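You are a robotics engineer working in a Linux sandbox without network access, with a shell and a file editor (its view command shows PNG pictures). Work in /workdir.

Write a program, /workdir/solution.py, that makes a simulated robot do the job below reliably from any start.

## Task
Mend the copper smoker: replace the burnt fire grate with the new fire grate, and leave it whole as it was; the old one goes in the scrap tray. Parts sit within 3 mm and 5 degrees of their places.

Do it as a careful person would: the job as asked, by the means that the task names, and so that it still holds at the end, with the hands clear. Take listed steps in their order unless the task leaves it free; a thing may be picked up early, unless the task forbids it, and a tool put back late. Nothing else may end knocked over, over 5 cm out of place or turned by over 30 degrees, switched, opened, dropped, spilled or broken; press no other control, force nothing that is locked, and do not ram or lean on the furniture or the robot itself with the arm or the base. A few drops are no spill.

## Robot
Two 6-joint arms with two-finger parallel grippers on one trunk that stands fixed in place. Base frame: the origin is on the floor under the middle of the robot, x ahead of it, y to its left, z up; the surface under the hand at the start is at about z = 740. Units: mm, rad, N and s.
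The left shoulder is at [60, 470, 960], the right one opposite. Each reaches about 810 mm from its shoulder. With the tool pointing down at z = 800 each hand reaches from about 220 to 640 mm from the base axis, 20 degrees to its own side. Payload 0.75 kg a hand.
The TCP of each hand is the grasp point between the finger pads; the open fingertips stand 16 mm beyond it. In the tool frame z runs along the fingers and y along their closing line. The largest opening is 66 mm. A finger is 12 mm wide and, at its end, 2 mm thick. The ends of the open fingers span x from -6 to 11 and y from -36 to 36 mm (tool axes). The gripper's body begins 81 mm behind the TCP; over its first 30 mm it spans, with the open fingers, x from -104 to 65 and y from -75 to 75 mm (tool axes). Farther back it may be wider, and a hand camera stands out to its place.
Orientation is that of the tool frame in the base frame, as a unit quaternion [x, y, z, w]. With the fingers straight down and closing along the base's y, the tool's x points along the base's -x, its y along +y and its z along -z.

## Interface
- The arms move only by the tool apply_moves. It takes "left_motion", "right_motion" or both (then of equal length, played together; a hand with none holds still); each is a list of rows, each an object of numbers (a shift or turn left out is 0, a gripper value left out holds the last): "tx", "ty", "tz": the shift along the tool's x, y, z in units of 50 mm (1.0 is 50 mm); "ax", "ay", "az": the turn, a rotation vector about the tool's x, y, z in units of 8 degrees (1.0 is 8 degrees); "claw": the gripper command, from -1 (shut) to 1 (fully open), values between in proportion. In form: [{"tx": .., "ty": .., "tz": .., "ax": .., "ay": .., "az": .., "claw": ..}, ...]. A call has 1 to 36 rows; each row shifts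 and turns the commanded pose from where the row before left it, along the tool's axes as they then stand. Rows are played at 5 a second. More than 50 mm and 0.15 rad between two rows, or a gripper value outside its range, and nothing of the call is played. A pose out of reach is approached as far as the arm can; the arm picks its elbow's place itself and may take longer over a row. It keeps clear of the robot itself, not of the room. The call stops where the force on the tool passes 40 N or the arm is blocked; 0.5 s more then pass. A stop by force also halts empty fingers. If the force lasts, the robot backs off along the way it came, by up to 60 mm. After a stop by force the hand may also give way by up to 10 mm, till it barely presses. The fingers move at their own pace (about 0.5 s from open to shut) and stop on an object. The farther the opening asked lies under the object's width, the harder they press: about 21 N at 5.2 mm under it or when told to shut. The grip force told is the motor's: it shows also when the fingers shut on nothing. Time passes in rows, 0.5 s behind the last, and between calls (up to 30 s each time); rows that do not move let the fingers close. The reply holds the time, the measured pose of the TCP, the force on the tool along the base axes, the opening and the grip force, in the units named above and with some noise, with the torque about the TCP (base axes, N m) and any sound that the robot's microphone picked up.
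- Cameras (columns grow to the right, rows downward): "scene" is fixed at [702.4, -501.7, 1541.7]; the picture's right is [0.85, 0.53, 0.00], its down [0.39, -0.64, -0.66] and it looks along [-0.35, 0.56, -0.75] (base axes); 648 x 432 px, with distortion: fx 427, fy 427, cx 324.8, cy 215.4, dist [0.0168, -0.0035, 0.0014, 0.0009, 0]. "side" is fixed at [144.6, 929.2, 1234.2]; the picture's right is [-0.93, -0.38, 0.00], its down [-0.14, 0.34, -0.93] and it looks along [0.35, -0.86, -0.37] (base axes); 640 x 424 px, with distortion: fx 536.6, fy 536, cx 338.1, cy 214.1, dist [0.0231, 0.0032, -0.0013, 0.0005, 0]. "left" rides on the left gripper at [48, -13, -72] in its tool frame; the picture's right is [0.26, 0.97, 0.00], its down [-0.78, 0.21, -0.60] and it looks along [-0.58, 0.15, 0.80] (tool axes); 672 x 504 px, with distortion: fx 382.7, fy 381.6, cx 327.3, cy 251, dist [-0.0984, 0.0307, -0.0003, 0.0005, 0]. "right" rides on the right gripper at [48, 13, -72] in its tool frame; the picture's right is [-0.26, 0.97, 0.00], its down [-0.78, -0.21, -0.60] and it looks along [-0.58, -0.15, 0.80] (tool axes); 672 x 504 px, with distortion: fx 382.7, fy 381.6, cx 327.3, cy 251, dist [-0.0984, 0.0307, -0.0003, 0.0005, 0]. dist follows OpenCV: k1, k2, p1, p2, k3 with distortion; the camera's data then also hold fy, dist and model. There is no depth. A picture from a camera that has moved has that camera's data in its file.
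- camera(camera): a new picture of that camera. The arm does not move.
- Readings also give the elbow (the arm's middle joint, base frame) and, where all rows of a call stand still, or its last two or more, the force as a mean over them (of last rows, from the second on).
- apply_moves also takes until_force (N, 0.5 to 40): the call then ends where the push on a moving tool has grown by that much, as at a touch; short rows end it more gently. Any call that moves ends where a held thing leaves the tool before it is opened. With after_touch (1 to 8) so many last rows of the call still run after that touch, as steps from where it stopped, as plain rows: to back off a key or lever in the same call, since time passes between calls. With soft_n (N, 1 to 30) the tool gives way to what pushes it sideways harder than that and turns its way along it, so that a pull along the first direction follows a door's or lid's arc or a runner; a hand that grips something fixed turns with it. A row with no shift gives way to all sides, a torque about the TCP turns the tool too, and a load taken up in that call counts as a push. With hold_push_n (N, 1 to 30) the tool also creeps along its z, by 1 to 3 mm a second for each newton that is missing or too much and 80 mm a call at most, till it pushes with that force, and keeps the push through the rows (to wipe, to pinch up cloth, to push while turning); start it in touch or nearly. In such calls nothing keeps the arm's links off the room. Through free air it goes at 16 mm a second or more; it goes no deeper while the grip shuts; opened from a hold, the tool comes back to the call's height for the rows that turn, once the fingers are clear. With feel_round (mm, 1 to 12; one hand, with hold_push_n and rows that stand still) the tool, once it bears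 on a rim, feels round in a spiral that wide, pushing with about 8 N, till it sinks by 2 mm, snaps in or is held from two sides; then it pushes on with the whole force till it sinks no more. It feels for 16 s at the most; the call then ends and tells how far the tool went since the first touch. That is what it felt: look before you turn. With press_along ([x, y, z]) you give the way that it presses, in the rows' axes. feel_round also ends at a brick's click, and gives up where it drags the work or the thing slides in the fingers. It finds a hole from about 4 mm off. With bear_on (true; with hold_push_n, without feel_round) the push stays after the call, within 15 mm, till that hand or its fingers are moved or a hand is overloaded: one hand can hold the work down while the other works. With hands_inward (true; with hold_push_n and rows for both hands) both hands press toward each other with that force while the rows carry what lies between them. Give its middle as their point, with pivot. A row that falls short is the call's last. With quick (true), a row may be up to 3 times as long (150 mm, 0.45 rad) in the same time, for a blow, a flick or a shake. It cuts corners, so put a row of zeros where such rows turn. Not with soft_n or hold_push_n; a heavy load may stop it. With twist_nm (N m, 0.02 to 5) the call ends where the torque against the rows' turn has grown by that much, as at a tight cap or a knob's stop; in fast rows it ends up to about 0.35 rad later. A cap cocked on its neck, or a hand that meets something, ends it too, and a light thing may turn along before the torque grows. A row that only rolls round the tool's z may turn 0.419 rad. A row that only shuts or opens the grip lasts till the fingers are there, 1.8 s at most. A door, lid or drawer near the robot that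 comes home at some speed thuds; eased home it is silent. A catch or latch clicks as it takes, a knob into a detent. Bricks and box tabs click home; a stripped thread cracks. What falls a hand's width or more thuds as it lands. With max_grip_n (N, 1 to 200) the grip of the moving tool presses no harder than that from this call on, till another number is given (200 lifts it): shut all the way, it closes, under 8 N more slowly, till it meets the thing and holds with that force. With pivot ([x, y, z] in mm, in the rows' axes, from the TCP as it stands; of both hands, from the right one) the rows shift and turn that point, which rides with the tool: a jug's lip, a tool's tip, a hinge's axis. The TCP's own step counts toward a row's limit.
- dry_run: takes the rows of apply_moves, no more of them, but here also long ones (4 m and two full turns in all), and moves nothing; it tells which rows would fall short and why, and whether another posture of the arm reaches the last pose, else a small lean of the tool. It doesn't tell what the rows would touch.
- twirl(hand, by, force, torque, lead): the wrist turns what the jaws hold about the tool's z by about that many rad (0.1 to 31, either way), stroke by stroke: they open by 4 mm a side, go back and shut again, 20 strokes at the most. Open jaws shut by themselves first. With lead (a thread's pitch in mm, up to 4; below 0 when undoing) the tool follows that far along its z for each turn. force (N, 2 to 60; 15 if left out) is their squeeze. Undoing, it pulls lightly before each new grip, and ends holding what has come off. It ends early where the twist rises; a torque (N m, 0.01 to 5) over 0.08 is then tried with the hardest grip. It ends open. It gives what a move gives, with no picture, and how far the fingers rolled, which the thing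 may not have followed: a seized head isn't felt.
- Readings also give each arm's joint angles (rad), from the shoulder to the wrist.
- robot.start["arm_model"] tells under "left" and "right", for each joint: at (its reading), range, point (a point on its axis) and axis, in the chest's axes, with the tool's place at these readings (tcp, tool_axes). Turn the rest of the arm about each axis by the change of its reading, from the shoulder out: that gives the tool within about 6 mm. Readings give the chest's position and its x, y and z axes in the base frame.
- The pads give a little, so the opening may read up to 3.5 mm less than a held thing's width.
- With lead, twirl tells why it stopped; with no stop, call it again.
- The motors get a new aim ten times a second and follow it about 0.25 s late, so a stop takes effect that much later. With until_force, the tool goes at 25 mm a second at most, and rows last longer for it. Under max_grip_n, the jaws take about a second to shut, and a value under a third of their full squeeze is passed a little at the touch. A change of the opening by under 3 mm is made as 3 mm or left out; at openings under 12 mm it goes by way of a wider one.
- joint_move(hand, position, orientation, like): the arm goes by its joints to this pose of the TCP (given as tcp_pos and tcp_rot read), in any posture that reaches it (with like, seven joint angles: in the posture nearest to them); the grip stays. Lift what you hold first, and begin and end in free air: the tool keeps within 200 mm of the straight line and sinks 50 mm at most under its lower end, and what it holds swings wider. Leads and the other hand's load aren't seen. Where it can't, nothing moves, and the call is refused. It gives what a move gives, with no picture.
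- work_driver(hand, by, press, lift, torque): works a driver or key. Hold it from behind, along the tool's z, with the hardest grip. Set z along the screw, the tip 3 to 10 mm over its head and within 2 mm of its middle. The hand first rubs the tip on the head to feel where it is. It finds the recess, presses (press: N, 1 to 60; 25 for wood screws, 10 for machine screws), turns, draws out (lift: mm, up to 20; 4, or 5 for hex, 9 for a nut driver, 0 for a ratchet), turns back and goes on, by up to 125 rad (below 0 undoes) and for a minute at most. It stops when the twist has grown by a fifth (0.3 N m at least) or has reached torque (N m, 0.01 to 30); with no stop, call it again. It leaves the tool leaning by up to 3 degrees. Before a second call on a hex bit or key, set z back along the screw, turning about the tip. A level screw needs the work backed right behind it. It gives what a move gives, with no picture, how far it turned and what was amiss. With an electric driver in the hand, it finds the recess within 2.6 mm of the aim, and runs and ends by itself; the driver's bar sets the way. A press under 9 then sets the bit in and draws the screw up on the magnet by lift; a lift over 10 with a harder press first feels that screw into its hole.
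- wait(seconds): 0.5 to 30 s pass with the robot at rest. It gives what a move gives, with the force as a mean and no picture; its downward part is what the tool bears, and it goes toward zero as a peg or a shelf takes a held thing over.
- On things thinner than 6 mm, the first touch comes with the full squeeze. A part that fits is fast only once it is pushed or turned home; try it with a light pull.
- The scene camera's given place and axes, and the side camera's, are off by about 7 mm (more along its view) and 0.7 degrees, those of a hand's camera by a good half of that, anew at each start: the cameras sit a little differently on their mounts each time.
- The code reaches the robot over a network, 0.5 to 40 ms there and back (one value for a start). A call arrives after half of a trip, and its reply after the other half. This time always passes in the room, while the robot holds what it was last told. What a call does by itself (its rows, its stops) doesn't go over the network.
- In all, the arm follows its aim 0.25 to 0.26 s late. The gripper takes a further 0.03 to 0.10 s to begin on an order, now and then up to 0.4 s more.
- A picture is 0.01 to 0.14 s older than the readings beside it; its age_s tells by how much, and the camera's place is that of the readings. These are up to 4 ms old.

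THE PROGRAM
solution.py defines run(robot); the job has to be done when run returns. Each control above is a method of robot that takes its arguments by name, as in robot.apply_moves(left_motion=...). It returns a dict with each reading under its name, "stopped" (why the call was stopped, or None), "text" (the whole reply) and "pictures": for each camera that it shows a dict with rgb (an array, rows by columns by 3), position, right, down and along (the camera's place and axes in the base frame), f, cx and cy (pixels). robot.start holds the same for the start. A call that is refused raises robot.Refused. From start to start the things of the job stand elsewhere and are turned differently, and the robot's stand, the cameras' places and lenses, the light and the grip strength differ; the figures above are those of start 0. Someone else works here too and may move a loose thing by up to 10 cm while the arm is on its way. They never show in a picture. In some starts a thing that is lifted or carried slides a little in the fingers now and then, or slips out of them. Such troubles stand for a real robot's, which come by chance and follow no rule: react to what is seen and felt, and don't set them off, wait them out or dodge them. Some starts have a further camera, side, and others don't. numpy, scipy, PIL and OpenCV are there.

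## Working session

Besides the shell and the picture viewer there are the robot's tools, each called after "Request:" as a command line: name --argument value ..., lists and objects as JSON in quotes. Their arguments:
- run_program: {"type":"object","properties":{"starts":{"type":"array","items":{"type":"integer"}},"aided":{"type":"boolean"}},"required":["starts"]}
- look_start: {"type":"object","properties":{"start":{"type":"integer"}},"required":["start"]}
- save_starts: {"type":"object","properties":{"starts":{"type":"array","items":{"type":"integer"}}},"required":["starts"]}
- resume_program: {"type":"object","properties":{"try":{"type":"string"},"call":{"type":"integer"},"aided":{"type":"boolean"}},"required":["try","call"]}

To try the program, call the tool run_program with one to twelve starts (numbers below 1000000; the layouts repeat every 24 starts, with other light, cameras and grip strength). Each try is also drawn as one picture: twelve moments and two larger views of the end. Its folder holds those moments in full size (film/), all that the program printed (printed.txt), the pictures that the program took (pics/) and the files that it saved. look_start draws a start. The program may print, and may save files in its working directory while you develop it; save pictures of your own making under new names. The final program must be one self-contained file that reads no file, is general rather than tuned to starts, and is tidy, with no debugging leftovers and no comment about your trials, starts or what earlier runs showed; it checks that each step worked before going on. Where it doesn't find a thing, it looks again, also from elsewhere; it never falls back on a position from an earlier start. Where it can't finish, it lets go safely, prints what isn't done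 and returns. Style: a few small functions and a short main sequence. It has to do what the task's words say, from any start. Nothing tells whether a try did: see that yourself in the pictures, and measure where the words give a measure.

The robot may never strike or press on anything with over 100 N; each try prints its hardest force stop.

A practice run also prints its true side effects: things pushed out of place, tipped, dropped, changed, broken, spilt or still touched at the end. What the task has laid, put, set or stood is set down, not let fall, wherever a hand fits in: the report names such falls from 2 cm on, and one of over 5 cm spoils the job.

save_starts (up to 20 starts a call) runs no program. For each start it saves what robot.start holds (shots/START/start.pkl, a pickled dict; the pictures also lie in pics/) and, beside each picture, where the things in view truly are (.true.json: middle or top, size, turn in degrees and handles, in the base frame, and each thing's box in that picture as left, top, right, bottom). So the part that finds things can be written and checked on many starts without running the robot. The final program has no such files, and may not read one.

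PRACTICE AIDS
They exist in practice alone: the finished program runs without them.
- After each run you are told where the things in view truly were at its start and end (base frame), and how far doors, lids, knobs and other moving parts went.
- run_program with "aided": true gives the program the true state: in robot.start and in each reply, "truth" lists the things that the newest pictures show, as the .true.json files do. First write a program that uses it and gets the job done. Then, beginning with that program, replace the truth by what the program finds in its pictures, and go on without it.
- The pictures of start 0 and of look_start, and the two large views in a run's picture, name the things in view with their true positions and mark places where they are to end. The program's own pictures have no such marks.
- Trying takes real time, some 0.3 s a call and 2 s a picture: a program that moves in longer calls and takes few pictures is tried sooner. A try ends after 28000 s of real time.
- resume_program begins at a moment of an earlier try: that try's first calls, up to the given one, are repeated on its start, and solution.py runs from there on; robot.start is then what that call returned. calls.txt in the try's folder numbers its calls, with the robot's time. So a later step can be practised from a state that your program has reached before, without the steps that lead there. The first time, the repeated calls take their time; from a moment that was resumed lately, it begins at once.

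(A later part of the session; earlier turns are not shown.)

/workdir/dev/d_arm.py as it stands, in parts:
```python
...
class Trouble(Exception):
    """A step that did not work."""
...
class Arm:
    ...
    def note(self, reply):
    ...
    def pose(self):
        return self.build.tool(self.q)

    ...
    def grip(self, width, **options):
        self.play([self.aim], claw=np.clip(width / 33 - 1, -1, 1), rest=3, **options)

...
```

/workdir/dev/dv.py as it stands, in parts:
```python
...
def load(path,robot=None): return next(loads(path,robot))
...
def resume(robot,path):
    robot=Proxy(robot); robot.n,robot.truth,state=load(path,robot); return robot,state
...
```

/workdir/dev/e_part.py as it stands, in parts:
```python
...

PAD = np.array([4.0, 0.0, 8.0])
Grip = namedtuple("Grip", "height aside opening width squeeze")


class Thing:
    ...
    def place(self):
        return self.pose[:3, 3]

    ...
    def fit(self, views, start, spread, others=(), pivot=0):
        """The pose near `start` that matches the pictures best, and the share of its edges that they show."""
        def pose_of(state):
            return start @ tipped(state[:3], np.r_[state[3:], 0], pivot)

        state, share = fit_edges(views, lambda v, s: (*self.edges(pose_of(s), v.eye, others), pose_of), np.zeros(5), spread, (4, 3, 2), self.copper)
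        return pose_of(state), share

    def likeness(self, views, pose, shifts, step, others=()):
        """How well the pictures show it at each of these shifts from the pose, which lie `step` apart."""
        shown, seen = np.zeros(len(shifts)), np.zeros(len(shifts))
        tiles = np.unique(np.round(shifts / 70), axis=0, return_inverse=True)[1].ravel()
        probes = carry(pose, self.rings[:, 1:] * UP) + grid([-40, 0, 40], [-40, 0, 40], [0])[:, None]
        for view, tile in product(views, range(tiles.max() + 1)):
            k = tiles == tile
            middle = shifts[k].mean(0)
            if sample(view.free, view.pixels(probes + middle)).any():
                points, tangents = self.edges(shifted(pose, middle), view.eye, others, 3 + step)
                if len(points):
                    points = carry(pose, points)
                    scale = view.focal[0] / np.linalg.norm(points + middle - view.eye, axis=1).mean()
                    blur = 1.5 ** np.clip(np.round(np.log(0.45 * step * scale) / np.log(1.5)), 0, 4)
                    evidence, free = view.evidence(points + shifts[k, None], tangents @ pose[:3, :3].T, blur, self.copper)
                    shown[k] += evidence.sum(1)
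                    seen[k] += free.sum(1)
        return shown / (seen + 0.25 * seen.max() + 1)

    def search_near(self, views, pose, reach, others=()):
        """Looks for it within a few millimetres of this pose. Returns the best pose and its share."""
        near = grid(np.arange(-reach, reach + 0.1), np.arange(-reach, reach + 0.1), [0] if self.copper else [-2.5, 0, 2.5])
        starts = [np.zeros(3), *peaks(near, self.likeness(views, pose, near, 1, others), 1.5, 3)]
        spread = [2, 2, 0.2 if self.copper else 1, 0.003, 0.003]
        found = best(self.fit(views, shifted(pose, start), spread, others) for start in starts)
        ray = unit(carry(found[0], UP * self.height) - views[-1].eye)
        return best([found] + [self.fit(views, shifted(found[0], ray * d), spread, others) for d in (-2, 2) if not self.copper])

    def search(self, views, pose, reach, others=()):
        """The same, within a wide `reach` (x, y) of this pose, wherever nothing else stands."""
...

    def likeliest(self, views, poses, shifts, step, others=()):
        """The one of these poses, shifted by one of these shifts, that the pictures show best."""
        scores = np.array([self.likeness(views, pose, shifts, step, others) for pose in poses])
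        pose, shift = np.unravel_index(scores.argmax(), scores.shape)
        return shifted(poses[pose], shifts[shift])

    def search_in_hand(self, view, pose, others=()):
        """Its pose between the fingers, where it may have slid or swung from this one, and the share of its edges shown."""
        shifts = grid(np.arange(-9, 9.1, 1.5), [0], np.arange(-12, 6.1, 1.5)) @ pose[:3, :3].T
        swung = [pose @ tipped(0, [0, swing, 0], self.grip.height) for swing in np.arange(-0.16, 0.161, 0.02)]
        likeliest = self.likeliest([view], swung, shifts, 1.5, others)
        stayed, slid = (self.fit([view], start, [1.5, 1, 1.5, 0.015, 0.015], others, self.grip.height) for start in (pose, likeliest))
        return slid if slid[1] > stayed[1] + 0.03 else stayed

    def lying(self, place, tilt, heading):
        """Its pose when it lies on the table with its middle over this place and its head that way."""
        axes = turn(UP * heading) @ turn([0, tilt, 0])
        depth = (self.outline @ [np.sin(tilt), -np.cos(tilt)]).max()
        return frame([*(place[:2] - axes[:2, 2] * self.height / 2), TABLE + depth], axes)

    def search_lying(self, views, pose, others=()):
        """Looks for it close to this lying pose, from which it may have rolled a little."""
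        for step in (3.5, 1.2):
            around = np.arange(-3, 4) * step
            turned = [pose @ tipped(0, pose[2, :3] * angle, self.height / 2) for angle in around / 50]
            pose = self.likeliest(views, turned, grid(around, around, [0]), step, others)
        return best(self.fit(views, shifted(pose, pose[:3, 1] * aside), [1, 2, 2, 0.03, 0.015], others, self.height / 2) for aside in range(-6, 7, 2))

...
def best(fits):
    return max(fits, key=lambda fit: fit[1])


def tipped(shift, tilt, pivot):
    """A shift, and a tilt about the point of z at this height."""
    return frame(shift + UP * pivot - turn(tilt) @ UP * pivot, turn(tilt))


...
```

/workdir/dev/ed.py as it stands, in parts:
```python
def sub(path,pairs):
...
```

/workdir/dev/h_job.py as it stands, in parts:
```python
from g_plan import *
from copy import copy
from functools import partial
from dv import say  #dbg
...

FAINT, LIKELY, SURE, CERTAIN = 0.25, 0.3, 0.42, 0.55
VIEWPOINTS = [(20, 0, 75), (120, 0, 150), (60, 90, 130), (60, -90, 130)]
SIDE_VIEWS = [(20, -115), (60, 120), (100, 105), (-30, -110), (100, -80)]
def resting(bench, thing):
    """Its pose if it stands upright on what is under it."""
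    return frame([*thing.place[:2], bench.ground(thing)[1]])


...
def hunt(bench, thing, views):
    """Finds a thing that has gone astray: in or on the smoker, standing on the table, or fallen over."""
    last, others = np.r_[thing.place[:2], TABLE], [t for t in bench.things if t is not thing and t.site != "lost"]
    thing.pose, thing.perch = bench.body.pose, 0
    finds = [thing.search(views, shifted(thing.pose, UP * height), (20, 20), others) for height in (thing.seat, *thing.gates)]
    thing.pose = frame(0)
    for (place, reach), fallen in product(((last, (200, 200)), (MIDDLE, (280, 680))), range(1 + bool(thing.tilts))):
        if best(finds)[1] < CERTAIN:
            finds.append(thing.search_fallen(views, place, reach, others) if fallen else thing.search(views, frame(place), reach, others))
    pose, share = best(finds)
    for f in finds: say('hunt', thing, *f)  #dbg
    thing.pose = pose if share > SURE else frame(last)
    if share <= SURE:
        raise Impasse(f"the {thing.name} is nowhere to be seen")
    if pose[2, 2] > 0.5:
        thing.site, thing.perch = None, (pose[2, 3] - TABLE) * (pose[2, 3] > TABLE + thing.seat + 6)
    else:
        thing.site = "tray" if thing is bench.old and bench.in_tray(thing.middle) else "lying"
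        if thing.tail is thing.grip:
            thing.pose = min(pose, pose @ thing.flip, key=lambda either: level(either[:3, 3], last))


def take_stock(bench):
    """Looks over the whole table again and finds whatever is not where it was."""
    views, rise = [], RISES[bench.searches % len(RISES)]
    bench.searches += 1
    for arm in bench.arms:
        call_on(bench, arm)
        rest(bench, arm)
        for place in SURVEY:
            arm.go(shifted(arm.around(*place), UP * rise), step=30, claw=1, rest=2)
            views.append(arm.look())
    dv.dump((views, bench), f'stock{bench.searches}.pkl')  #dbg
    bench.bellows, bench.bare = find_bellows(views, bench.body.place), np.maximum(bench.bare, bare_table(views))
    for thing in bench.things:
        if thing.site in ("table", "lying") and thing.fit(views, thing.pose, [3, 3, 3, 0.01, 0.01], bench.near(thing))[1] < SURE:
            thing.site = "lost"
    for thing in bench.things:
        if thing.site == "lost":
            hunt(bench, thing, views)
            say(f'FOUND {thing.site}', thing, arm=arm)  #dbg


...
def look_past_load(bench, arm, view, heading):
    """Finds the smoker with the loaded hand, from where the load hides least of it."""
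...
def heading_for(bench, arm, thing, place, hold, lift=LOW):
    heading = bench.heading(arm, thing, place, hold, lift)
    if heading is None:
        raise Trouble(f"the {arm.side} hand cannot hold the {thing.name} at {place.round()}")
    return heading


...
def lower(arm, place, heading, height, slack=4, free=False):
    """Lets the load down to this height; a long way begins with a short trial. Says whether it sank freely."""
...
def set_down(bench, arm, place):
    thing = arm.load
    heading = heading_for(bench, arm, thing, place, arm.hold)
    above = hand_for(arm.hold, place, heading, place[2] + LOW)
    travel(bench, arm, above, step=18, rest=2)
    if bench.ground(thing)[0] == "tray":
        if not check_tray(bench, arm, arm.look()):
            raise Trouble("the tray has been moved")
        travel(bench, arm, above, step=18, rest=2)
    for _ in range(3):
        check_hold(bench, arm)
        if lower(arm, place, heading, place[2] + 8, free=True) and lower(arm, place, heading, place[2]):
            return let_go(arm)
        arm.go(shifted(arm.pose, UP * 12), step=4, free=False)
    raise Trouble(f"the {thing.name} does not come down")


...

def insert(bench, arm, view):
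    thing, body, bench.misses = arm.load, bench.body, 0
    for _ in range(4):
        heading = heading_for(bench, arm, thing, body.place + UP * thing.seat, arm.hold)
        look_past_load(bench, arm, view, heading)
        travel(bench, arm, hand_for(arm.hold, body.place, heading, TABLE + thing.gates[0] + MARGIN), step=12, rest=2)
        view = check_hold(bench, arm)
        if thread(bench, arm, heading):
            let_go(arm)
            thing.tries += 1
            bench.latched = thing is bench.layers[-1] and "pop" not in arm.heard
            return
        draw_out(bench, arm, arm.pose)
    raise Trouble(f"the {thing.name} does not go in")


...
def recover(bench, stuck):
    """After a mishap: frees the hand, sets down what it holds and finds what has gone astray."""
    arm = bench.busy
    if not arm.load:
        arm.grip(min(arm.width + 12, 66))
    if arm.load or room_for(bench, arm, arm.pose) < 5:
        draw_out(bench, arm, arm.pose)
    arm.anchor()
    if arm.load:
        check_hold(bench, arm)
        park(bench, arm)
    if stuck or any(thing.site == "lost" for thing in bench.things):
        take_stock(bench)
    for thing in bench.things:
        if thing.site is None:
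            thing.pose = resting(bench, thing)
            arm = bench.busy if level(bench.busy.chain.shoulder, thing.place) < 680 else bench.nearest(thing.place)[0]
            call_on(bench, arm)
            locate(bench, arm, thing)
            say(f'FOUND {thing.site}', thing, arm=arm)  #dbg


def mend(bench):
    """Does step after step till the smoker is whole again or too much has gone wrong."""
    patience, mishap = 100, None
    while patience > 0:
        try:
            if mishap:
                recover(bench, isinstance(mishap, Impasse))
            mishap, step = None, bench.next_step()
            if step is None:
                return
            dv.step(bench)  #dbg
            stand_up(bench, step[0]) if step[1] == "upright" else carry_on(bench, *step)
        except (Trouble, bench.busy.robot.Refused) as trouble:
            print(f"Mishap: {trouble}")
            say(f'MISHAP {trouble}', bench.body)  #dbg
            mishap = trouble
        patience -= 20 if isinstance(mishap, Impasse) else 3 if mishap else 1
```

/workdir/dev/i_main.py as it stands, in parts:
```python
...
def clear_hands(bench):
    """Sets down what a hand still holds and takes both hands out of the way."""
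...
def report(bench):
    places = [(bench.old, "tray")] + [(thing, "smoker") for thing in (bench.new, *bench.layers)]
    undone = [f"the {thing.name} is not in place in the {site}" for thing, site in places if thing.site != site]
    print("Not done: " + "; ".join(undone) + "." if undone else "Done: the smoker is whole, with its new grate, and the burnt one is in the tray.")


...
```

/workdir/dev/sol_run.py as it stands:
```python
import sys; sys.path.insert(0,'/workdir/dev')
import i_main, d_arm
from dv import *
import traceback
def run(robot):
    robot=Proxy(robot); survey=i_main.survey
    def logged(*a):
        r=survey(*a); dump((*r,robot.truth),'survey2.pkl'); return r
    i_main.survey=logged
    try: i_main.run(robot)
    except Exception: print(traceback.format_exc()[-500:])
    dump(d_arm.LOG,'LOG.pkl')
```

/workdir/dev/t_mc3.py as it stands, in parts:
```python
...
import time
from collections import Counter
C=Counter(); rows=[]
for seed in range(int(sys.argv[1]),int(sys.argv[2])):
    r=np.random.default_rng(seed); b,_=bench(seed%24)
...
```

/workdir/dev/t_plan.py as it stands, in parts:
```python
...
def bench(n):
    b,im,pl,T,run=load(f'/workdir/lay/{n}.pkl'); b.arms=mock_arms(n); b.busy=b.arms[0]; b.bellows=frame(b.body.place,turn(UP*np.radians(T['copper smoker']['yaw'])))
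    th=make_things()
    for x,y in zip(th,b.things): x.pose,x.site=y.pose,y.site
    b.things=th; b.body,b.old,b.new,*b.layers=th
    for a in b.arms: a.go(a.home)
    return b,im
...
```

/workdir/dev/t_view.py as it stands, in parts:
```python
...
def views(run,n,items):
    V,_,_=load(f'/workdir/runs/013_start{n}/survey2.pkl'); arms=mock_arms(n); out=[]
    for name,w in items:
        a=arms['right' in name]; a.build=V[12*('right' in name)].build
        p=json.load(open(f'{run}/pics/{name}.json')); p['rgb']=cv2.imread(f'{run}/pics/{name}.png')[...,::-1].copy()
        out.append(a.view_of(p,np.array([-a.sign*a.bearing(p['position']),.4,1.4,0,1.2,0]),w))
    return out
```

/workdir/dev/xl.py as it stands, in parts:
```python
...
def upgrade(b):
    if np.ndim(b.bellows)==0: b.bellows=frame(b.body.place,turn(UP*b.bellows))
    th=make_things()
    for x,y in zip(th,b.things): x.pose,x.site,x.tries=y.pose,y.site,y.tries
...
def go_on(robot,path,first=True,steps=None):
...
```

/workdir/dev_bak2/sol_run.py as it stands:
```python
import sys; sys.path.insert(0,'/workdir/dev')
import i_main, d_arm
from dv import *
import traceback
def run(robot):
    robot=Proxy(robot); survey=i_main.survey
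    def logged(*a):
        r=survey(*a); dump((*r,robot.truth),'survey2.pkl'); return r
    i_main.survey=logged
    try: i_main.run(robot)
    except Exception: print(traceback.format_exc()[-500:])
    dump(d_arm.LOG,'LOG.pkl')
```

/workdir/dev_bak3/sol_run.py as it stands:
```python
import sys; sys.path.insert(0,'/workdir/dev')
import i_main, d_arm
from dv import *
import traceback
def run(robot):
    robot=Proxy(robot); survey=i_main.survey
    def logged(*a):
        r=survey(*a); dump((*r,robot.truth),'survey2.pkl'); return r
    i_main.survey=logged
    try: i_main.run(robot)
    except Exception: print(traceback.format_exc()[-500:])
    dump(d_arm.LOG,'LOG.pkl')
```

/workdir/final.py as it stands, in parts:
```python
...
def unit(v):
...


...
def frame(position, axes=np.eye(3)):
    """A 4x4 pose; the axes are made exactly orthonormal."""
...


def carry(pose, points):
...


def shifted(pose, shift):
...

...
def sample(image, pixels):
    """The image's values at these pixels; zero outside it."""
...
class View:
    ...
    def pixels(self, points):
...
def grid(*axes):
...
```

```bash
cd /workdir; sed -i "s/^for run in .*/for run in ['058_start40','059_start62']:/" /tmp/h.py; ./py /tmp/h.py 2>&1 | tail -40; grep -h -A9 '^grip' runs/058_start40/log.txt | head -24 | cut -c1-140
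```

```text
058 5 new lean 58 old 0.25 stay 0.29 [ 2. -0. -1.] slid 0.32 [ 3. -0.  1.] [-1. -2.  2.]
059 12 fun lean 92 old 0.37 stay 0.21 [-0. -0.  0.] slid 0.41 [4. 1. 4.] [3. 5. 4.]
059 16 fun lean 89 old 0.43 stay 0.43 [-2.  1. -0.] slid 0.43 [-2.  1. -0.] [-2. -2. -0.]
059 19 fun lean 89 old 0.39 stay 0.42 [0. 1. 1.] slid 0.42 [-3.  0. -2.] [-5. -6. -1.]
059 23 fun lean 89 old 0.40 stay 0.40 [0. 1. 1.] slid 0.43 [-1.  1. -1.] [-4. -5. -0.]
059 24 fun lean 88 old 0.42 stay 0.41 [0. 1. 1.] slid 0.41 [-2.  1. -1.] [-5. -5. -1.]
grip new @397.8 -200.6 778.7 d(-0.2 0.7 0.1) t(16.4 -54.9) 12.80 F(-0.5 -0.2 3.6) n133 
hold new @371.7 -155.0 785.5 d(-0.5 0.9 -0.5) t(0.0 -0.4) 0.25 F(1.1 0.4 3.7) n137 
low new @372.0 -156.1 775.3 d(-0.0 -0.1 -0.7) t(-0.2 0.1) 12.80 F(-0.4 1.3 4.0) n138 
low new @372.0 -156.8 747.0 d(0.0 -0.8 -1.0) t(-0.0 0.2) 12.80 F(1.0 1.1 4.7) n139 
low new @371.3 -153.9 740.7 d(-0.7 2.1 0.7) t(0.3 -0.4) 12.80 F(0.9 1.2 5.6) n140 
rec new @369.3 -156.7 742.1 d(-2.0 -2.8 1.3) t(-0.1 -0.1) 0.72
TRUTH table new F(-7.2 -7.6 -2.6) n145  true 374.0 -154.0 740.0 t0 body 421.8 125.2 740.0 t0 me 369.3 -156.7 742.1
rec new @369.2 -156.4 741.5 d(-0.1 0.3 -0.6) t(-0.1 -0.0) 0.71
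rec new @369.5 -156.5 740.8 d(0.3 -0.1 -0.7) t(-0.0 0.0) 0.66
grip new @369.3 -156.6 740.6 d(-0.2 -0.1 -0.2) t(-0.1 0.0) 12.90 F(-0.9 -1.2 5.2) n153 
hold new @368.1 -157.6 780.5 d(1.0 0.9 -0.6) t(0.3 0.2) 0.72 F(0.3 1.1 -7.1) n156 
hold new @351.1 -147.5 783.0 d(-0.0 -0.0 -0.1) t(0.1 0.4) 0.72 F(7.5 8.4 -2.7) n158 
low new @349.9 -147.7 771.7 d(0.5 -0.9 -1.1) t(-0.0 0.3) 12.90 F(0.5 1.5 3.5) n159 
low new @349.6 -148.1 746.9 d(0.3 -1.3 -1.1) t(0.0 0.3) 12.90 F(0.0 0.4 3.8) n160 
low new @350.3 -147.7 740.8 d(1.0 -1.0 0.8) t(-0.0 0.3) 12.90 F(1.2 1.8 2.9) n161 
CK 164 smo
rec new @349.5 -149.0 742.4 d(-0.8 -1.3 2.4) t(-0.1 -0.1) 0.76
FOUND table new F(8.2 10.7 -0.1) n168  true 354.0 -146.0 740.0 t0 body 421.8 125.2 740.0 t0 me 349.5 -149.0 742.4
```

```bash
cd /workdir; cat > /tmp/e1.py <<'E'
from ed import sub
sub('/workdir/dev/e_part.py',[
('PAD = np.array([4.0, 0.0, 8.0])\n','PAD = np.array([4.0, 0.0, 8.0])\nFAINT, LIKELY, SURE, CERTAIN = 0.25, 0.3, 0.42, 0.55\n'),
('''        found = best(self.fit(views, shifted(pose, start), spread, others) for start in starts)
        ray = unit(carry(found[0], UP * self.height) - views[-1].eye)
        return best([found] + [self.fit(views, shifted(found[0], ray * d), spread, others) for d in (-2, 2) if not self.copper])
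''','''        return self.best_fit(views, [shifted(pose, start) for start in starts], spread, others)
'''),
('''    def likeness(self''','''    def best_fit(self, views, starts, *how):
        """The best fit from any of these poses, tried also a little nearer to the eye and farther from it."""
        found = best(self.fit(views, start, *how) for start in starts)
        ray = unit(carry(found[0], UP * self.height) - views[-1].eye)
        return best([found] + [self.fit(views, shifted(found[0], ray * d), *how) for d in (-2, 2) if not self.copper])

    def likeness(self'''),
(('    def likeliest(self','    def lying(self'),'''    def likeliest(self, views, poses, shifts, step, others=()):
        """These poses, each moved by the best of these shifts, in the order in which the pictures show them best."""
        scores = np.array([self.likeness(views, pose, shifts, step, others) for pose in poses])
        return [shifted(poses[k], shifts[scores[k].argmax()]) for k in np.argsort(-scores.max(1))]

    def search_in_hand(self, view, pose, others=()):
        """Its pose between the fingers, where it may have slid or swung from this one, and the share of its edges shown."""
        shifts = grid(np.arange(-9, 9.1, 1.5), [0], np.arange(-21, 6.1, 1.5)) @ pose[:3, :3].T
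        swung = [pose @ tipped(0, [0, swing, 0], self.grip.height) for swing in np.arange(-0.16, 0.161, 0.02)]
        how = [1.5, 1, 1.5, 0.015, 0.015], others, self.grip.height
        stayed, slid = self.fit([view], pose, *how), self.best_fit([view], self.likeliest([view], swung, shifts, 1.5, others)[:4], *how)
        return slid if slid[1] > max(stayed[1], SURE) + 0.03 else stayed

'''),
('grid(around, around, [0]), step, others)\n','grid(around, around, [0]), step, others)[0]\n'),
])
sub('/workdir/dev/h_job.py',[
('FAINT, LIKELY, SURE, CERTAIN = 0.25, 0.3, 0.42, 0.55\n',''),
('from copy import copy\n','from collections import Counter\nfrom copy import copy\n'),
('''    finds = [thing.search(views, shifted(thing.pose, UP * height), (20, 20), others) for height in (thing.seat, *thing.gates)]
''','''    showing = [view for view in views if sample(view.free, view.pixels(thing.place[None] + UP * 130))[0]] or views
    seated, *perched = (thing.search(showing, shifted(thing.pose, UP * height), (20, 20), others) for height in (thing.seat, *thing.gates))
    finds = [(seated[0], seated[1] + 0.1), *perched]
'''),
('''        if thing.site in ("table", "lying") and thing.fit''','''        if thing.site in ("table", "lying", "askew") and thing.fit'''),
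('''lower(arm, place, heading, place[2]):''','''lower(arm, place, heading, place[2], 8):'''),
('''def insert(bench, arm, view):
    thing, body, bench.misses = arm.load, bench.body, 0
    for _ in range(4):
        heading = heading_for(bench, arm, thing, body.place + UP * thing.seat, arm.hold)
        look_past_load(bench, arm, view, heading)
''','''def check_grip(arm):
    if carry(np.linalg.inv(arm.hold), PAD)[2] > arm.pinch.height + 9.5:
        raise Trouble(f"the {arm.load.name} has slid too far in the fingers")


def insert(bench, arm, view):
    thing, body, bench.misses = arm.load, bench.body, 0
    for _ in range(4):
        check_grip(arm)
        heading = heading_for(bench, arm, thing, body.place + UP * thing.seat, arm.hold)
        look_past_load(bench, arm, view, heading)
        check_grip(arm)
'''),
('''    if stuck or any(thing.site == "lost" for thing in bench.things):''','''    for thing in bench.things:
        if thing.site is None and thing.place[2] > TABLE + thing.gates[0] - 20:
            thing.site = "lost"
    if stuck or any(thing.site == "lost" for thing in bench.things):'''),
('''    patience, mishap = 100, None
''','''    patience, mishap, mishaps = 100, None, Counter()
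'''),
('recover(bench, isinstance(mishap, Impasse))','recover(bench, isinstance(mishap, Impasse) or mishaps[str(mishap)] % 3 == 0)'),
('''            mishap = trouble
''','''            mishap = trouble
            mishaps[str(mishap)] += 1
'''),
])
E
cat dev/ed.py; ./py /tmp/e1.py; grep -n "likeliest" dev/*.py | grep -v "^dev/t_"
```

```text
def sub(path,pairs):
    s=open(path).read()
    for a,b in pairs:
        if isinstance(a,tuple):
            i=s.index(a[0]); j=s.index(a[1],i) if a[1] else len(s); s=s[:i]+b+s[j:]
        else:
            assert a in s,(path,a); s=s.replace(a,b)
    open(path,'w').write(s)
dev/e_part.py:132:    def likeliest(self, views, poses, shifts, step, others=()):
dev/e_part.py:142:        stayed, slid = self.fit([view], pose, *how), self.best_fit([view], self.likeliest([view], swung, shifts, 1.5, others)[:4], *how)
dev/e_part.py:156:            pose = self.likeliest(views, turned, grid(around, around, [0]), step, others)[0]
```

```bash
cd /workdir; cat > /tmp/e1.py <<'E'
from ed import sub
sub('/workdir/dev/h_job.py',[
('''        if thing.site is None and thing.place[2] > TABLE + thing.gates[0] - 20:
            thing.site = "lost"
''','''        if thing.site is None:
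            thing.site = "lost" if thing.place[2] > TABLE + thing.gates[0] - 20 else None
            thing.pose = resting(bench, thing)
'''),
('''            thing.pose = resting(bench, thing)
            arm = bench.busy if''','''            arm = bench.busy if'''),
])
E
./py /tmp/e1.py; cat > solution.py <<'E'
import sys; sys.path.insert(0,'/workdir/dev')
from xl import *
def run(robot): go_on(robot,'/workdir/runs/059_start62/ck614.pkl',first=False)
E
sed -n '/^def recover/,/^def mend/p' dev/h_job.py
```

```text
def recover(bench, stuck):
    """After a mishap: frees the hand, sets down what it holds and finds what has gone astray."""
    arm = bench.busy
    if not arm.load:
        arm.grip(min(arm.width + 12, 66))
    if arm.load or room_for(bench, arm, arm.pose) < 5:
        draw_out(bench, arm, arm.pose)
    arm.anchor()
    if arm.load:
        check_hold(bench, arm)
        park(bench, arm)
    for thing in bench.things:
        if thing.site is None:
            thing.site = "lost" if thing.place[2] > TABLE + thing.gates[0] - 20 else None
            thing.pose = resting(bench, thing)
    if stuck or any(thing.site == "lost" for thing in bench.things):
        take_stock(bench)
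    for thing in bench.things:
        if thing.site is None:
            arm = bench.busy if level(bench.busy.chain.shoulder, thing.place) < 680 else bench.nearest(thing.place)[0]
            call_on(bench, arm)
            locate(bench, arm, thing)
            say(f'FOUND {thing.site}', thing, arm=arm)  #dbg


def mend(bench):
```

Request:
resume_program --try "059_start62" --call 614 --aided true

```text
start 62: the program ran to its end; ended at 1186 s after 35 calls; force stops 0; side effects: none; picture: runs/060_start62/film.png
truly, at the start (base frame, mm): copper smoker middle [442.0, 125.0, 807.0], turned 25.0 degrees; new fire grate middle [391.0, -102.0, 810.0], turned 66.0 degrees; smoker funnel top middle [412.0, 110.0, 905.0], turned 25.0 degrees; scrap tray top [496.0, -255.0, 744.0], turned -86.0 degrees; scrap tray middle [496.0, -255.0, 757.0], turned -86.0 degrees
truly, at the end (base frame, mm): copper smoker middle [429.0, 122.0, 807.0], turned 26.0 degrees; steel fire liner middle [400.0, 108.0, 820.0], turned 32.0 degrees; fuel cartridge middle [398.0, 108.0, 829.0], turned 25.0 degrees; spark screen middle [397.0, 107.0, 898.0], turned 24.0 degrees; smoker funnel top middle [399.0, 107.0, 905.0], turned 132.0 degrees; burnt fire grate middle [499.0, -256.0, 814.0], turned -30.0 degrees; scrap tray top [496.0, -255.0, 744.0], turned -86.0 degrees; scrap tray middle [496.0, -255.0, 757.0], turned -86.0 degrees; smoker leaflet middle [690.0, 435.0, 873.0], turned -89.0 degrees
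Done: the smoker is whole, with its new grate, and the burnt one is in the tray.
```

```bash
cd /workdir; cut -c1-150 runs/060_start62/log.txt; tail -3 runs/060_start62/calls.txt | cut -c1-150
```

```text
CK 614 smo
PLAN left 0 [407. 119. 848.] fun
rec fun @399.8 108.3 849.1 d(-0.5 -5.9 -1.4) t(-0.1 0.2) 0.78
 + smo @409.9 109.1 740.0 d(3.0 -4.2 -0.0) t(-0.0 -0.0) 0.27
rec fun @399.6 108.6 850.2 d(-0.2 0.2 1.1) t(0.0 0.1) 0.72
 + smo @409.9 109.1 740.0 d(0.0 0.0 -0.0) t(0.0 0.0) 0.00
grip fun @400.4 107.7 850.7 d(0.8 -0.8 0.5) t(-0.1 0.2) 23.80 F(3.4 -4.1 0.3) n622 
hold fun @399.4 109.4 924.3 d(-0.5 1.1 -1.1) t(0.2 -0.3) 0.61 F(-12.3 12.8 -7.3) n625 
hold fun @490.2 215.8 930.7 d(-0.0 0.0 -0.1) t(0.4 -0.2) 0.69 F(-9.2 5.9 -4.1) n627 
rec smo @399.9 108.9 740.0 d(-10.0 -0.2 0.0) t(-0.1 0.0) 0.97
hold fun @398.6 109.1 926.7 d(0.0 -0.0 0.1) t(0.2 -0.2) 0.58 F(10.7 -11.1 4.3) n629 
low fun @400.0 109.1 915.0 d(0.1 0.3 -4.0) t(0.2 -0.3) 23.80 F(12.2 -13.4 4.4) n630 
hold fun @399.6 109.1 919.6 d(-0.2 0.3 -0.3) t(0.5 -0.5) 0.64 F(-12.7 12.7 -7.6) n632 
rec smo @399.9 108.9 740.0 d(0.0 0.0 -0.0) t(0.0 0.0) 0.00
low fun @400.0 109.1 907.8 d(0.1 0.2 0.8) t(-0.0 0.0) 23.80 F(-1.0 0.9 -1.4) n635 
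low fun @399.2 109.4 897.1 d(-0.7 0.6 -0.8) t(0.1 -0.2) 23.80 F(10.1 -10.0 3.8) n636 
low fun @399.8 109.6 865.0 d(-0.1 0.7 -2.0) t(0.3 -0.1) 23.80 F(8.1 -8.3 0.9) n637 
hold fun @399.9 109.3 865.5 d(0.1 -0.2 0.3) t(0.1 0.1) 0.66 F(8.1 -8.3 0.9) n638 
rec smo @399.9 108.9 740.0 d(0.0 0.0 -0.0) t(0.0 0.0) 0.00
low fun @399.9 108.6 854.2 d(-0.1 -0.2 -0.8) t(-0.1 -0.1) 23.80 F(2.4 -2.6 3.4) n640 
press1.0 fun @399.8 109.2 851.2 d(-0.2 0.3 111.2) t(-0.1 -0.1) 23.80 F(2.2 -2.2 3.3) n641 
press2.5 fun @400.0 109.6 848.8 d(0.1 0.7 108.8) t(0.1 -0.3) 23.80 F(3.2 -5.0 11.2) n642 
press4.0 fun @399.9 109.9 847.8 d(-0.0 1.0 107.8) t(0.0 -0.3) 23.80 F(-3.3 2.9 9.8) n643 snap
rec fun @399.5 108.4 847.3 d(-0.4 -1.5 -0.4) t(0.1 0.1) 0.79
 + smo @399.0 108.1 740.0 d(-1.0 -0.7 -0.0) t(0.0 0.0) 0.26
TRUTH smoker fun F(3.2 -4.7 -2.5) n648 snap true 399.0 107.0 848.0 t0 body 398.9 107.3 740.0 t0 me 399.5 108.4 847.3
647 1181.4 s apply_moves
648 1181.4 s camera
649 1186.2 s apply_moves
```

View /workdir/runs/060_start62/film.png

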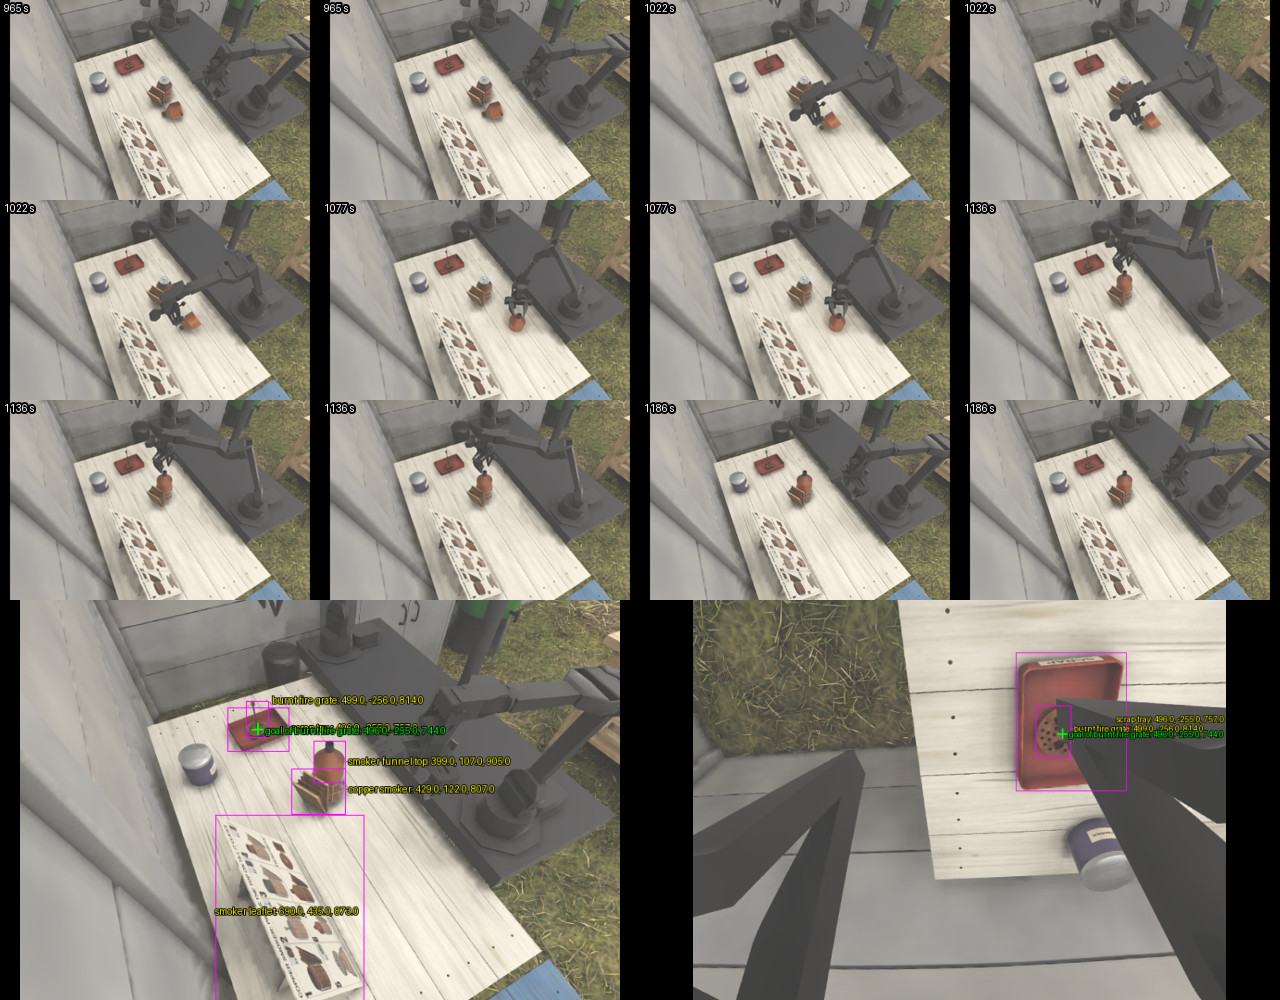

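```bash
cd /workdir; cat > solution.py <<'E'
import sys; sys.path.insert(0,'/workdir/dev')
from xl import *
def run(robot):
    robot,(b,_)=resume(robot,'/workdir/runs/059_start62/ck530.pkl'); upgrade(b)
    for a in b.arms: a.robot=robot; a.note(robot.start)
    t=b.layers[-1]; t.pose=frame(b.body.place+[2,4,110]); t.site='askew'
    import traceback
    try: mend(b); clear_hands(b); report(b)
    except Exception: print(traceback.format_exc()[-700:])
E
```

```text
(no output)
```

Request:
resume_program --try "039_start62" --call 530 --aided true

```text
start 62: the program ran to its end; ended at 1303 s after 157 calls; force stops 0; side effects: none; picture: runs/061_start62/film.png
truly, at the start (base frame, mm): copper smoker middle [442.0, 125.0, 807.0], turned 25.0 degrees; new fire grate middle [391.0, -102.0, 810.0], turned 66.0 degrees; smoker funnel top middle [412.0, 110.0, 905.0], turned 25.0 degrees; scrap tray top [496.0, -255.0, 744.0], turned -86.0 degrees; scrap tray middle [496.0, -255.0, 757.0], turned -86.0 degrees
truly, at the end (base frame, mm): copper smoker middle [428.0, 121.0, 807.0], turned 26.0 degrees; steel fire liner middle [398.0, 108.0, 820.0], turned 31.0 degrees; fuel cartridge middle [398.0, 108.0, 829.0], turned 25.0 degrees; spark screen middle [398.0, 106.0, 898.0], turned 25.0 degrees; smoker funnel top middle [398.0, 107.0, 905.0], turned 114.0 degrees; burnt fire grate middle [499.0, -256.0, 814.0], turned -30.0 degrees; scrap tray top [496.0, -255.0, 744.0], turned -86.0 degrees; scrap tray middle [496.0, -255.0, 757.0], turned -86.0 degrees; smoker leaflet middle [690.0, 435.0, 873.0], turned -89.0 degrees
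Mishap: the funnel top is no longer under the hand
Mishap: the funnel top is no longer under the hand
Mishap: the funnel top is no longer under the hand
Done: the smoker is whole, with its new grate, and the burnt one is in the tray.
```

```bash
cd /workdir; grep -v '^low\|^press' runs/061_start62/log.txt | cut -c1-130 | tail -48
```

```text
PLAN left 0 [397. 104. 848.] fun
rec fun @398.8 108.3 846.5 d(-0.2 -0.7 -4.0) t(0.0 -0.0) 0.32
WIDE fun @382.7 108.1 848.1 d(-16.4 -0.9 -2.4) t(-0.0 -0.0) 0.26
rec fun @394.6 115.4 843.9 d(-4.5 6.4 -6.6) t(0.0 0.0) 0.32
WIDE fun @386.2 119.9 845.5 d(-12.9 10.9 -5.0) t(0.0 -0.0) 0.37
rec fun @399.2 108.4 847.3 d(0.2 -0.6 -3.2) t(0.0 -0.0) 0.54
 + smo @398.8 106.8 740.0 d(1.7 2.3 -0.0) t(0.0 0.0) 0.23
rec fun @394.8 103.6 843.3 d(-4.4 -4.8 -3.9) t(-0.0 0.0) 0.16
MISHAP the funnel top is no longer under the hand smo
hunt fun @401.9 121.4 851.5 d(401.9 121.4 851.5) t(0.0 0.0) 0.30
hunt fun @384.4 119.3 909.4 d(384.4 119.3 909.4) t(0.0 -0.0) 0.13
hunt fun @393.7 120.6 860.0 d(393.7 120.6 860.0) t(0.0 -0.0) 0.19
hunt fun @451.1 124.7 740.0 d(451.1 124.7 740.0) t(0.0 -0.0) 0.19
hunt fun @383.4 273.0 802.1 d(383.4 273.0 802.1) t(46.4 -21.8) 0.69
FOUND lying fun F(-6.5 -7.0 -7.4) n611  true 428.0 251.0 704.0 t118 body 397.9 106.3 740.0 t0 me 383.4 273.0 802.1
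CK 611 smo
RAISE left [368. 231. 808.] [ 0.58 -0.27 -0.77] False fun
lying fun @385.6 273.8 801.4 d(2.3 0.8 -0.7) t(45.5 -23.5) 0.62
lying fun @385.5 274.1 802.0 d(-0.1 0.2 0.5) t(46.1 -22.7) 0.58
grip fun @386.5 274.4 802.1 d(1.0 0.4 0.2) t(46.3 -22.3) 2.00 F(-2.5 4.4 2.9) n621 
TRUTH lying fun F(1.7 1.0 -7.1) n628  true 384.0 367.0 702.0 t118 body 397.9 106.3 740.0 t0 me 339.0 381.8 805.7
CK 628 smo
RAISE left [436. 359. 765.] [-0.52  0.12 -0.85] True fun
lying fun @335.6 377.7 805.4 d(-3.4 -4.1 -0.3) t(50.4 -9.8) 0.50
lying fun @336.0 377.6 805.1 d(0.4 -0.0 -0.3) t(50.3 -10.1) 0.41
grip fun @336.1 377.6 805.4 d(0.1 -0.0 0.3) t(50.2 -10.1) 23.80 F(-11.2 2.8 2.9) n637 
hold fun @338.6 385.7 785.2 d(0.3 0.3 -0.2) t(0.3 0.6) 0.31 F(-3.5 6.5 2.9) n641 
rec fun @339.2 390.4 738.7 d(-0.3 2.6 -0.4) t(-0.0 0.1) 0.77
TRUTH table fun F(-7.4 1.6 -3.0) n649  true 338.0 389.0 740.0 t0 body 397.9 106.3 740.0 t0 me 339.2 390.4 738.7
CK 649 smo
PLAN left 0 [397. 104. 848.] fun
rec fun @339.2 390.3 738.6 d(-0.0 -0.1 -0.1) t(-0.0 0.1) 0.80
rec fun @338.8 390.3 740.0 d(-0.4 -0.0 1.5) t(0.0 0.2) 0.68
grip fun @338.9 391.0 739.7 d(0.1 0.7 -0.3) t(-0.1 -0.1) 24.40 F(1.6 0.0 7.5) n656 
hold fun @335.8 391.7 782.7 d(0.8 -0.2 -0.2) t(0.4 0.1) 0.62 F(-0.6 0.3 -7.1) n659 
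hold fun @283.2 72.7 929.0 d(0.1 -0.3 0.1) t(-0.0 -0.4) 0.67 F(-6.7 11.3 -7.7) n662 
rec smo @397.8 107.8 740.0 d(0.6 3.4 -0.0) t(0.0 0.0) 0.40
WIDE smo @398.2 108.0 740.0 d(1.1 3.6 -0.0) t(0.0 -0.0) 0.43
hold fun @310.0 28.5 931.8 d(-0.1 0.2 -0.1) t(0.2 0.1) 0.57 F(-10.3 16.5 -9.5) n664 
rec smo @398.7 107.9 740.0 d(1.5 3.5 -0.0) t(0.0 0.1) 0.70
hold fun @398.9 108.8 915.0 d(0.0 0.0 -0.0) t(0.7 -1.3) 0.58 F(11.0 -11.6 2.0) n666 
hold fun @398.0 109.0 921.1 d(0.0 0.0 -0.1) t(0.5 -0.7) 0.55 F(-11.5 11.7 -8.1) n669 
rec smo @398.7 107.9 740.0 d(0.0 0.0 -0.0) t(0.0 0.0) 0.00
hold fun @398.6 109.1 866.1 d(-0.5 1.0 -0.9) t(0.5 -1.0) 0.65 F(10.8 -11.4 3.0) n675 
rec smo @398.7 107.9 740.0 d(0.0 0.0 -0.0) t(0.0 0.0) 0.00
rec fun @399.4 108.4 847.3 d(-0.5 -1.6 0.5) t(-0.0 0.0) 0.78
 + smo @398.8 108.4 740.0 d(0.1 0.4 -0.0) t(0.0 0.0) 0.62
TRUTH smoker fun F(-2.0 2.0 -6.4) n686 snap true 398.0 107.0 848.0 t0 body 397.9 106.3 740.0 t0 me 399.4 108.4 847.3
```

```bash
cd /workdir; cp dev/sol_run.py solution.py; rm -rf dev_bak4; cp -r dev dev_bak4; df -h /workdir | tail -1; du -sh runs
```

```text
/dev/vda        252G  7.5G   74G  10% /
5.8G	runs
```

Request:
run_program --starts '[67,68,69,70,71,72,73,74]'

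```text
start 67: the program ran to its end; ended at 778 s after 414 calls; force stops 0; side effects: none; picture: runs/062_start67/film.png
truly, at the start (base frame, mm): copper smoker middle [375.0, 137.0, 807.0], turned 21.0 degrees; new fire grate middle [370.0, 0.0, 810.0], turned -89.0 degrees; fuel cartridge middle [344.0, 125.0, 829.0], turned 21.0 degrees; spark screen middle [344.0, 125.0, 898.0], turned 21.0 degrees; smoker funnel top middle [344.0, 125.0, 905.0], turned 21.0 degrees; scrap tray top [399.0, -235.0, 744.0], turned -103.0 degrees; scrap tray middle [399.0, -235.0, 757.0], turned -103.0 degrees
truly, at the end (base frame, mm): copper smoker middle [375.0, 137.0, 807.0], turned 21.0 degrees; new fire grate middle [344.0, 125.0, 814.0], turned -83.0 degrees; fuel cartridge middle [345.0, 127.0, 829.0], turned 20.0 degrees; spark screen middle [343.0, 125.0, 898.0], turned 24.0 degrees; smoker funnel top middle [344.0, 125.0, 905.0], turned 21.0 degrees; burnt fire grate middle [400.0, -237.0, 814.0], turned -30.0 degrees; scrap tray top [399.0, -235.0, 744.0], turned -103.0 degrees; scrap tray middle [399.0, -235.0, 757.0], turned -103.0 degrees; smoker leaflet middle [667.0, 268.0, 873.0], turned -91.0 degrees
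Done: the smoker is whole, with its new grate, and the burnt one is in the tray.

start 68: the program ran to its end; ended at 948 s after 541 calls; force stops 0; side effects: none; picture: runs/062_start68/film.png
truly, at the start (base frame, mm): copper smoker middle [439.0, 83.0, 807.0], turned -39.0 degrees; new fire grate middle [612.0, -31.0, 810.0], turned -99.0 degrees; smoker funnel top middle [413.0, 104.0, 905.0], turned -39.0 degrees; scrap tray middle [513.0, -348.0, 757.0], turned -73.0 degrees; smoker leaflet middle [686.0, 291.0, 873.0], turned -85.0 degrees
truly, at the end (base frame, mm): copper smoker middle [434.0, 89.0, 807.0], turned -39.0 degrees; new fire grate middle [410.0, 111.0, 814.0], turned -50.0 degrees; fuel cartridge middle [410.0, 111.0, 829.0], turned -39.0 degrees; spark screen middle [408.0, 111.0, 898.0], turned -38.0 degrees; smoker funnel top middle [408.0, 111.0, 905.0], turned -39.0 degrees; burnt fire grate middle [516.0, -351.0, 814.0], turned -111.0 degrees; scrap tray top [513.0, -348.0, 744.0], turned -73.0 degrees; scrap tray middle [513.0, -348.0, 757.0], turned -73.0 degrees; smoker leaflet middle [686.0, 291.0, 873.0], turned -85.0 degrees
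Done: the smoker is whole, with its new grate, and the burnt one is in the tray.

start 69: the program ran to its end; ended at 775 s after 421 calls; force stops 0; side effects: none; picture: runs/062_start69/film.png
truly, at the start (base frame, mm): copper smoker middle [453.0, 227.0, 807.0], turned 10.0 degrees; new fire grate middle [481.0, 65.0, 810.0], turned 37.0 degrees; smoker funnel top middle [419.0, 221.0, 905.0], turned 10.0 degrees; scrap tray top [395.0, -151.0, 744.0], turned -124.0 degrees; scrap tray middle [395.0, -151.0, 757.0], turned -124.0 degrees
truly, at the end (base frame, mm): copper smoker middle [452.0, 228.0, 807.0], turned 10.0 degrees; new fire grate middle [418.0, 222.0, 814.0], turned 42.0 degrees; fuel cartridge middle [419.0, 224.0, 829.0], turned 10.0 degrees; spark screen middle [419.0, 223.0, 898.0], turned 10.0 degrees; smoker funnel top middle [419.0, 223.0, 905.0], turned 9.0 degrees; burnt fire grate middle [397.0, -151.0, 814.0], turned -43.0 degrees; scrap tray top [395.0, -151.0, 744.0], turned -124.0 degrees; scrap tray middle [395.0, -151.0, 757.0], turned -124.0 degrees
Done: the smoker is whole, with its new grate, and the burnt one is in the tray.

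start 70: the program ran to its end; ended at 791 s after 410 calls; force stops 0; side effects: none; picture: runs/062_start70/film.png
truly, at the start (base frame, mm): copper smoker middle [318.0, 121.0, 807.0], turned -75.0 degrees; new fire grate middle [558.0, -11.0, 810.0], turned -88.0 degrees; fuel cartridge middle [309.0, 153.0, 829.0], turned -75.0 degrees; spark screen middle [309.0, 153.0, 898.0], turned -75.0 degrees; smoker funnel top middle [309.0, 153.0, 905.0], turned -75.0 degrees; scrap tray top [365.0, -189.0, 744.0], turned 74.0 degrees; scrap tray middle [365.0, -189.0, 757.0], turned 74.0 degrees; smoker leaflet middle [527.0, 346.0, 873.0], turned -94.0 degrees; dry lavender tin middle [690.0, -200.0, 790.0], turned -102.0 degrees
truly, at the end (base frame, mm): copper smoker middle [318.0, 122.0, 807.0], turned -75.0 degrees; new fire grate middle [308.0, 155.0, 814.0], turned -45.0 degrees; fuel cartridge middle [309.0, 153.0, 829.0], turned -75.0 degrees; spark screen middle [309.0, 155.0, 898.0], turned -72.0 degrees; smoker funnel top middle [309.0, 154.0, 905.0], turned -75.0 degrees; burnt fire grate middle [364.0, -189.0, 814.0], turned -118.0 degrees; scrap tray top [365.0, -189.0, 744.0], turned 74.0 degrees; smoker leaflet middle [527.0, 346.0, 873.0], turned -94.0 degrees; scrap tray middle [365.0, -189.0, 757.0], turned 74.0 degrees
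Done: the smoker is whole, with its new grate, and the burnt one is in the tray.

start 71: the program ran to its end; ended at 787 s after 429 calls; force stops 0; side effects: none; picture: runs/062_start71/film.png
truly, at the start (base frame, mm): copper smoker middle [425.0, 55.0, 807.0], turned 5.0 degrees; new fire grate middle [434.0, -157.0, 810.0], turned -68.0 degrees; smoker funnel top middle [391.0, 52.0, 905.0], turned 5.0 degrees; scrap tray middle [458.0, -358.0, 757.0], turned -80.0 degrees
truly, at the end (base frame, mm): copper smoker middle [424.0, 55.0, 807.0], turned 5.0 degrees; fuel cartridge middle [393.0, 53.0, 829.0], turned 5.0 degrees; spark screen middle [391.0, 52.0, 898.0], turned 4.0 degrees; smoker funnel top middle [391.0, 52.0, 905.0], turned 5.0 degrees; burnt fire grate middle [459.0, -357.0, 814.0], turned -64.0 degrees; scrap tray top [458.0, -358.0, 744.0], turned -80.0 degrees; scrap tray middle [458.0, -358.0, 757.0], turned -80.0 degrees; smoker leaflet middle [672.0, 369.0, 873.0], turned -102.0 degrees
Done: the smoker is whole, with its new grate, and the burnt one is in the tray.

start 72: the program ran to its end; ended at 756 s after 408 calls; force stops 0; side effects: none; picture: runs/062_start72/film.png
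truly, at the start (base frame, mm): copper smoker middle [449.0, 131.0, 807.0], turned -14.0 degrees; new fire grate middle [640.0, 37.0, 810.0], turned -177.0 degrees; smoker funnel top middle [417.0, 139.0, 905.0], turned -14.0 degrees; scrap tray top [436.0, -190.0, 744.0], turned -81.0 degrees; scrap tray middle [436.0, -190.0, 757.0], turned -81.0 degrees; smoker leaflet middle [669.0, 363.0, 873.0], turned -88.0 degrees
truly, at the end (base frame, mm): copper smoker middle [448.0, 132.0, 807.0], turned -15.0 degrees; new fire grate middle [416.0, 141.0, 814.0], turned -172.0 degrees; fuel cartridge middle [416.0, 140.0, 829.0], turned -14.0 degrees; spark screen middle [416.0, 140.0, 898.0], turned -14.0 degrees; smoker funnel top middle [416.0, 141.0, 905.0], turned -14.0 degrees; burnt fire grate middle [438.0, -187.0, 814.0], turned -56.0 degrees; scrap tray top [436.0, -190.0, 744.0], turned -81.0 degrees; smoker leaflet middle [669.0, 363.0, 873.0], turned -88.0 degrees; scrap tray middle [436.0, -190.0, 757.0], turned -81.0 degrees
Done: the smoker is whole, with its new grate, and the burnt one is in the tray.

start 73: the program ran to its end; ended at 717 s after 389 calls; force stops 0; side effects: none; picture: runs/062_start73/film.png
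truly, at the start (base frame, mm): copper smoker middle [465.0, 276.0, 807.0], turned -37.0 degrees; new fire grate middle [363.0, 82.0, 810.0], turned 118.0 degrees; smoker funnel top middle [438.0, 296.0, 905.0], turned -37.0 degrees; scrap tray top [488.0, -165.0, 744.0], turned -54.0 degrees; scrap tray middle [488.0, -165.0, 757.0], turned -54.0 degrees
truly, at the end (base frame, mm): copper smoker middle [464.0, 277.0, 807.0], turned -37.0 degrees; new fire grate middle [437.0, 297.0, 814.0], turned 141.0 degrees; fuel cartridge middle [438.0, 300.0, 829.0], turned -38.0 degrees; spark screen middle [437.0, 298.0, 898.0], turned -38.0 degrees; smoker funnel top middle [437.0, 298.0, 905.0], turned -37.0 degrees; burnt fire grate middle [488.0, -166.0, 814.0], turned -109.0 degrees; scrap tray top [488.0, -165.0, 744.0], turned -54.0 degrees; smoker leaflet middle [684.0, 472.0, 873.0], turned -89.0 degrees; scrap tray middle [488.0, -165.0, 757.0], turned -54.0 degrees
Done: the smoker is whole, with its new grate, and the burnt one is in the tray.

start 74: the program ran to its end; ended at 697 s after 381 calls; force stops 0; side effects: none; picture: runs/062_start74/film.png
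truly, at the start (base frame, mm): copper smoker middle [356.0, 168.0, 807.0], turned 46.0 degrees; new fire grate middle [577.0, 206.0, 810.0], turned -117.0 degrees; smoker funnel top middle [333.0, 144.0, 905.0], turned 46.0 degrees; scrap tray top [384.0, -132.0, 744.0], turned -77.0 degrees; scrap tray middle [384.0, -132.0, 757.0], turned -77.0 degrees; smoker leaflet middle [612.0, 604.0, 873.0], turned -83.0 degrees
truly, at the end (base frame, mm): copper smoker middle [355.0, 164.0, 807.0], turned 46.0 degrees; new fire grate middle [331.0, 140.0, 814.0], turned -141.0 degrees; fuel cartridge middle [332.0, 140.0, 829.0], turned 47.0 degrees; spark screen middle [333.0, 140.0, 898.0], turned 50.0 degrees; smoker funnel top middle [332.0, 140.0, 905.0], turned 47.0 degrees; burnt fire grate middle [387.0, -130.0, 814.0], turned 11.0 degrees; scrap tray top [384.0, -132.0, 744.0], turned -77.0 degrees; smoker leaflet middle [612.0, 604.0, 873.0], turned -83.0 degrees; scrap tray middle [384.0, -132.0, 757.0], turned -77.0 degrees
Done: the smoker is whole, with its new grate, and the burnt one is in the tray.
```

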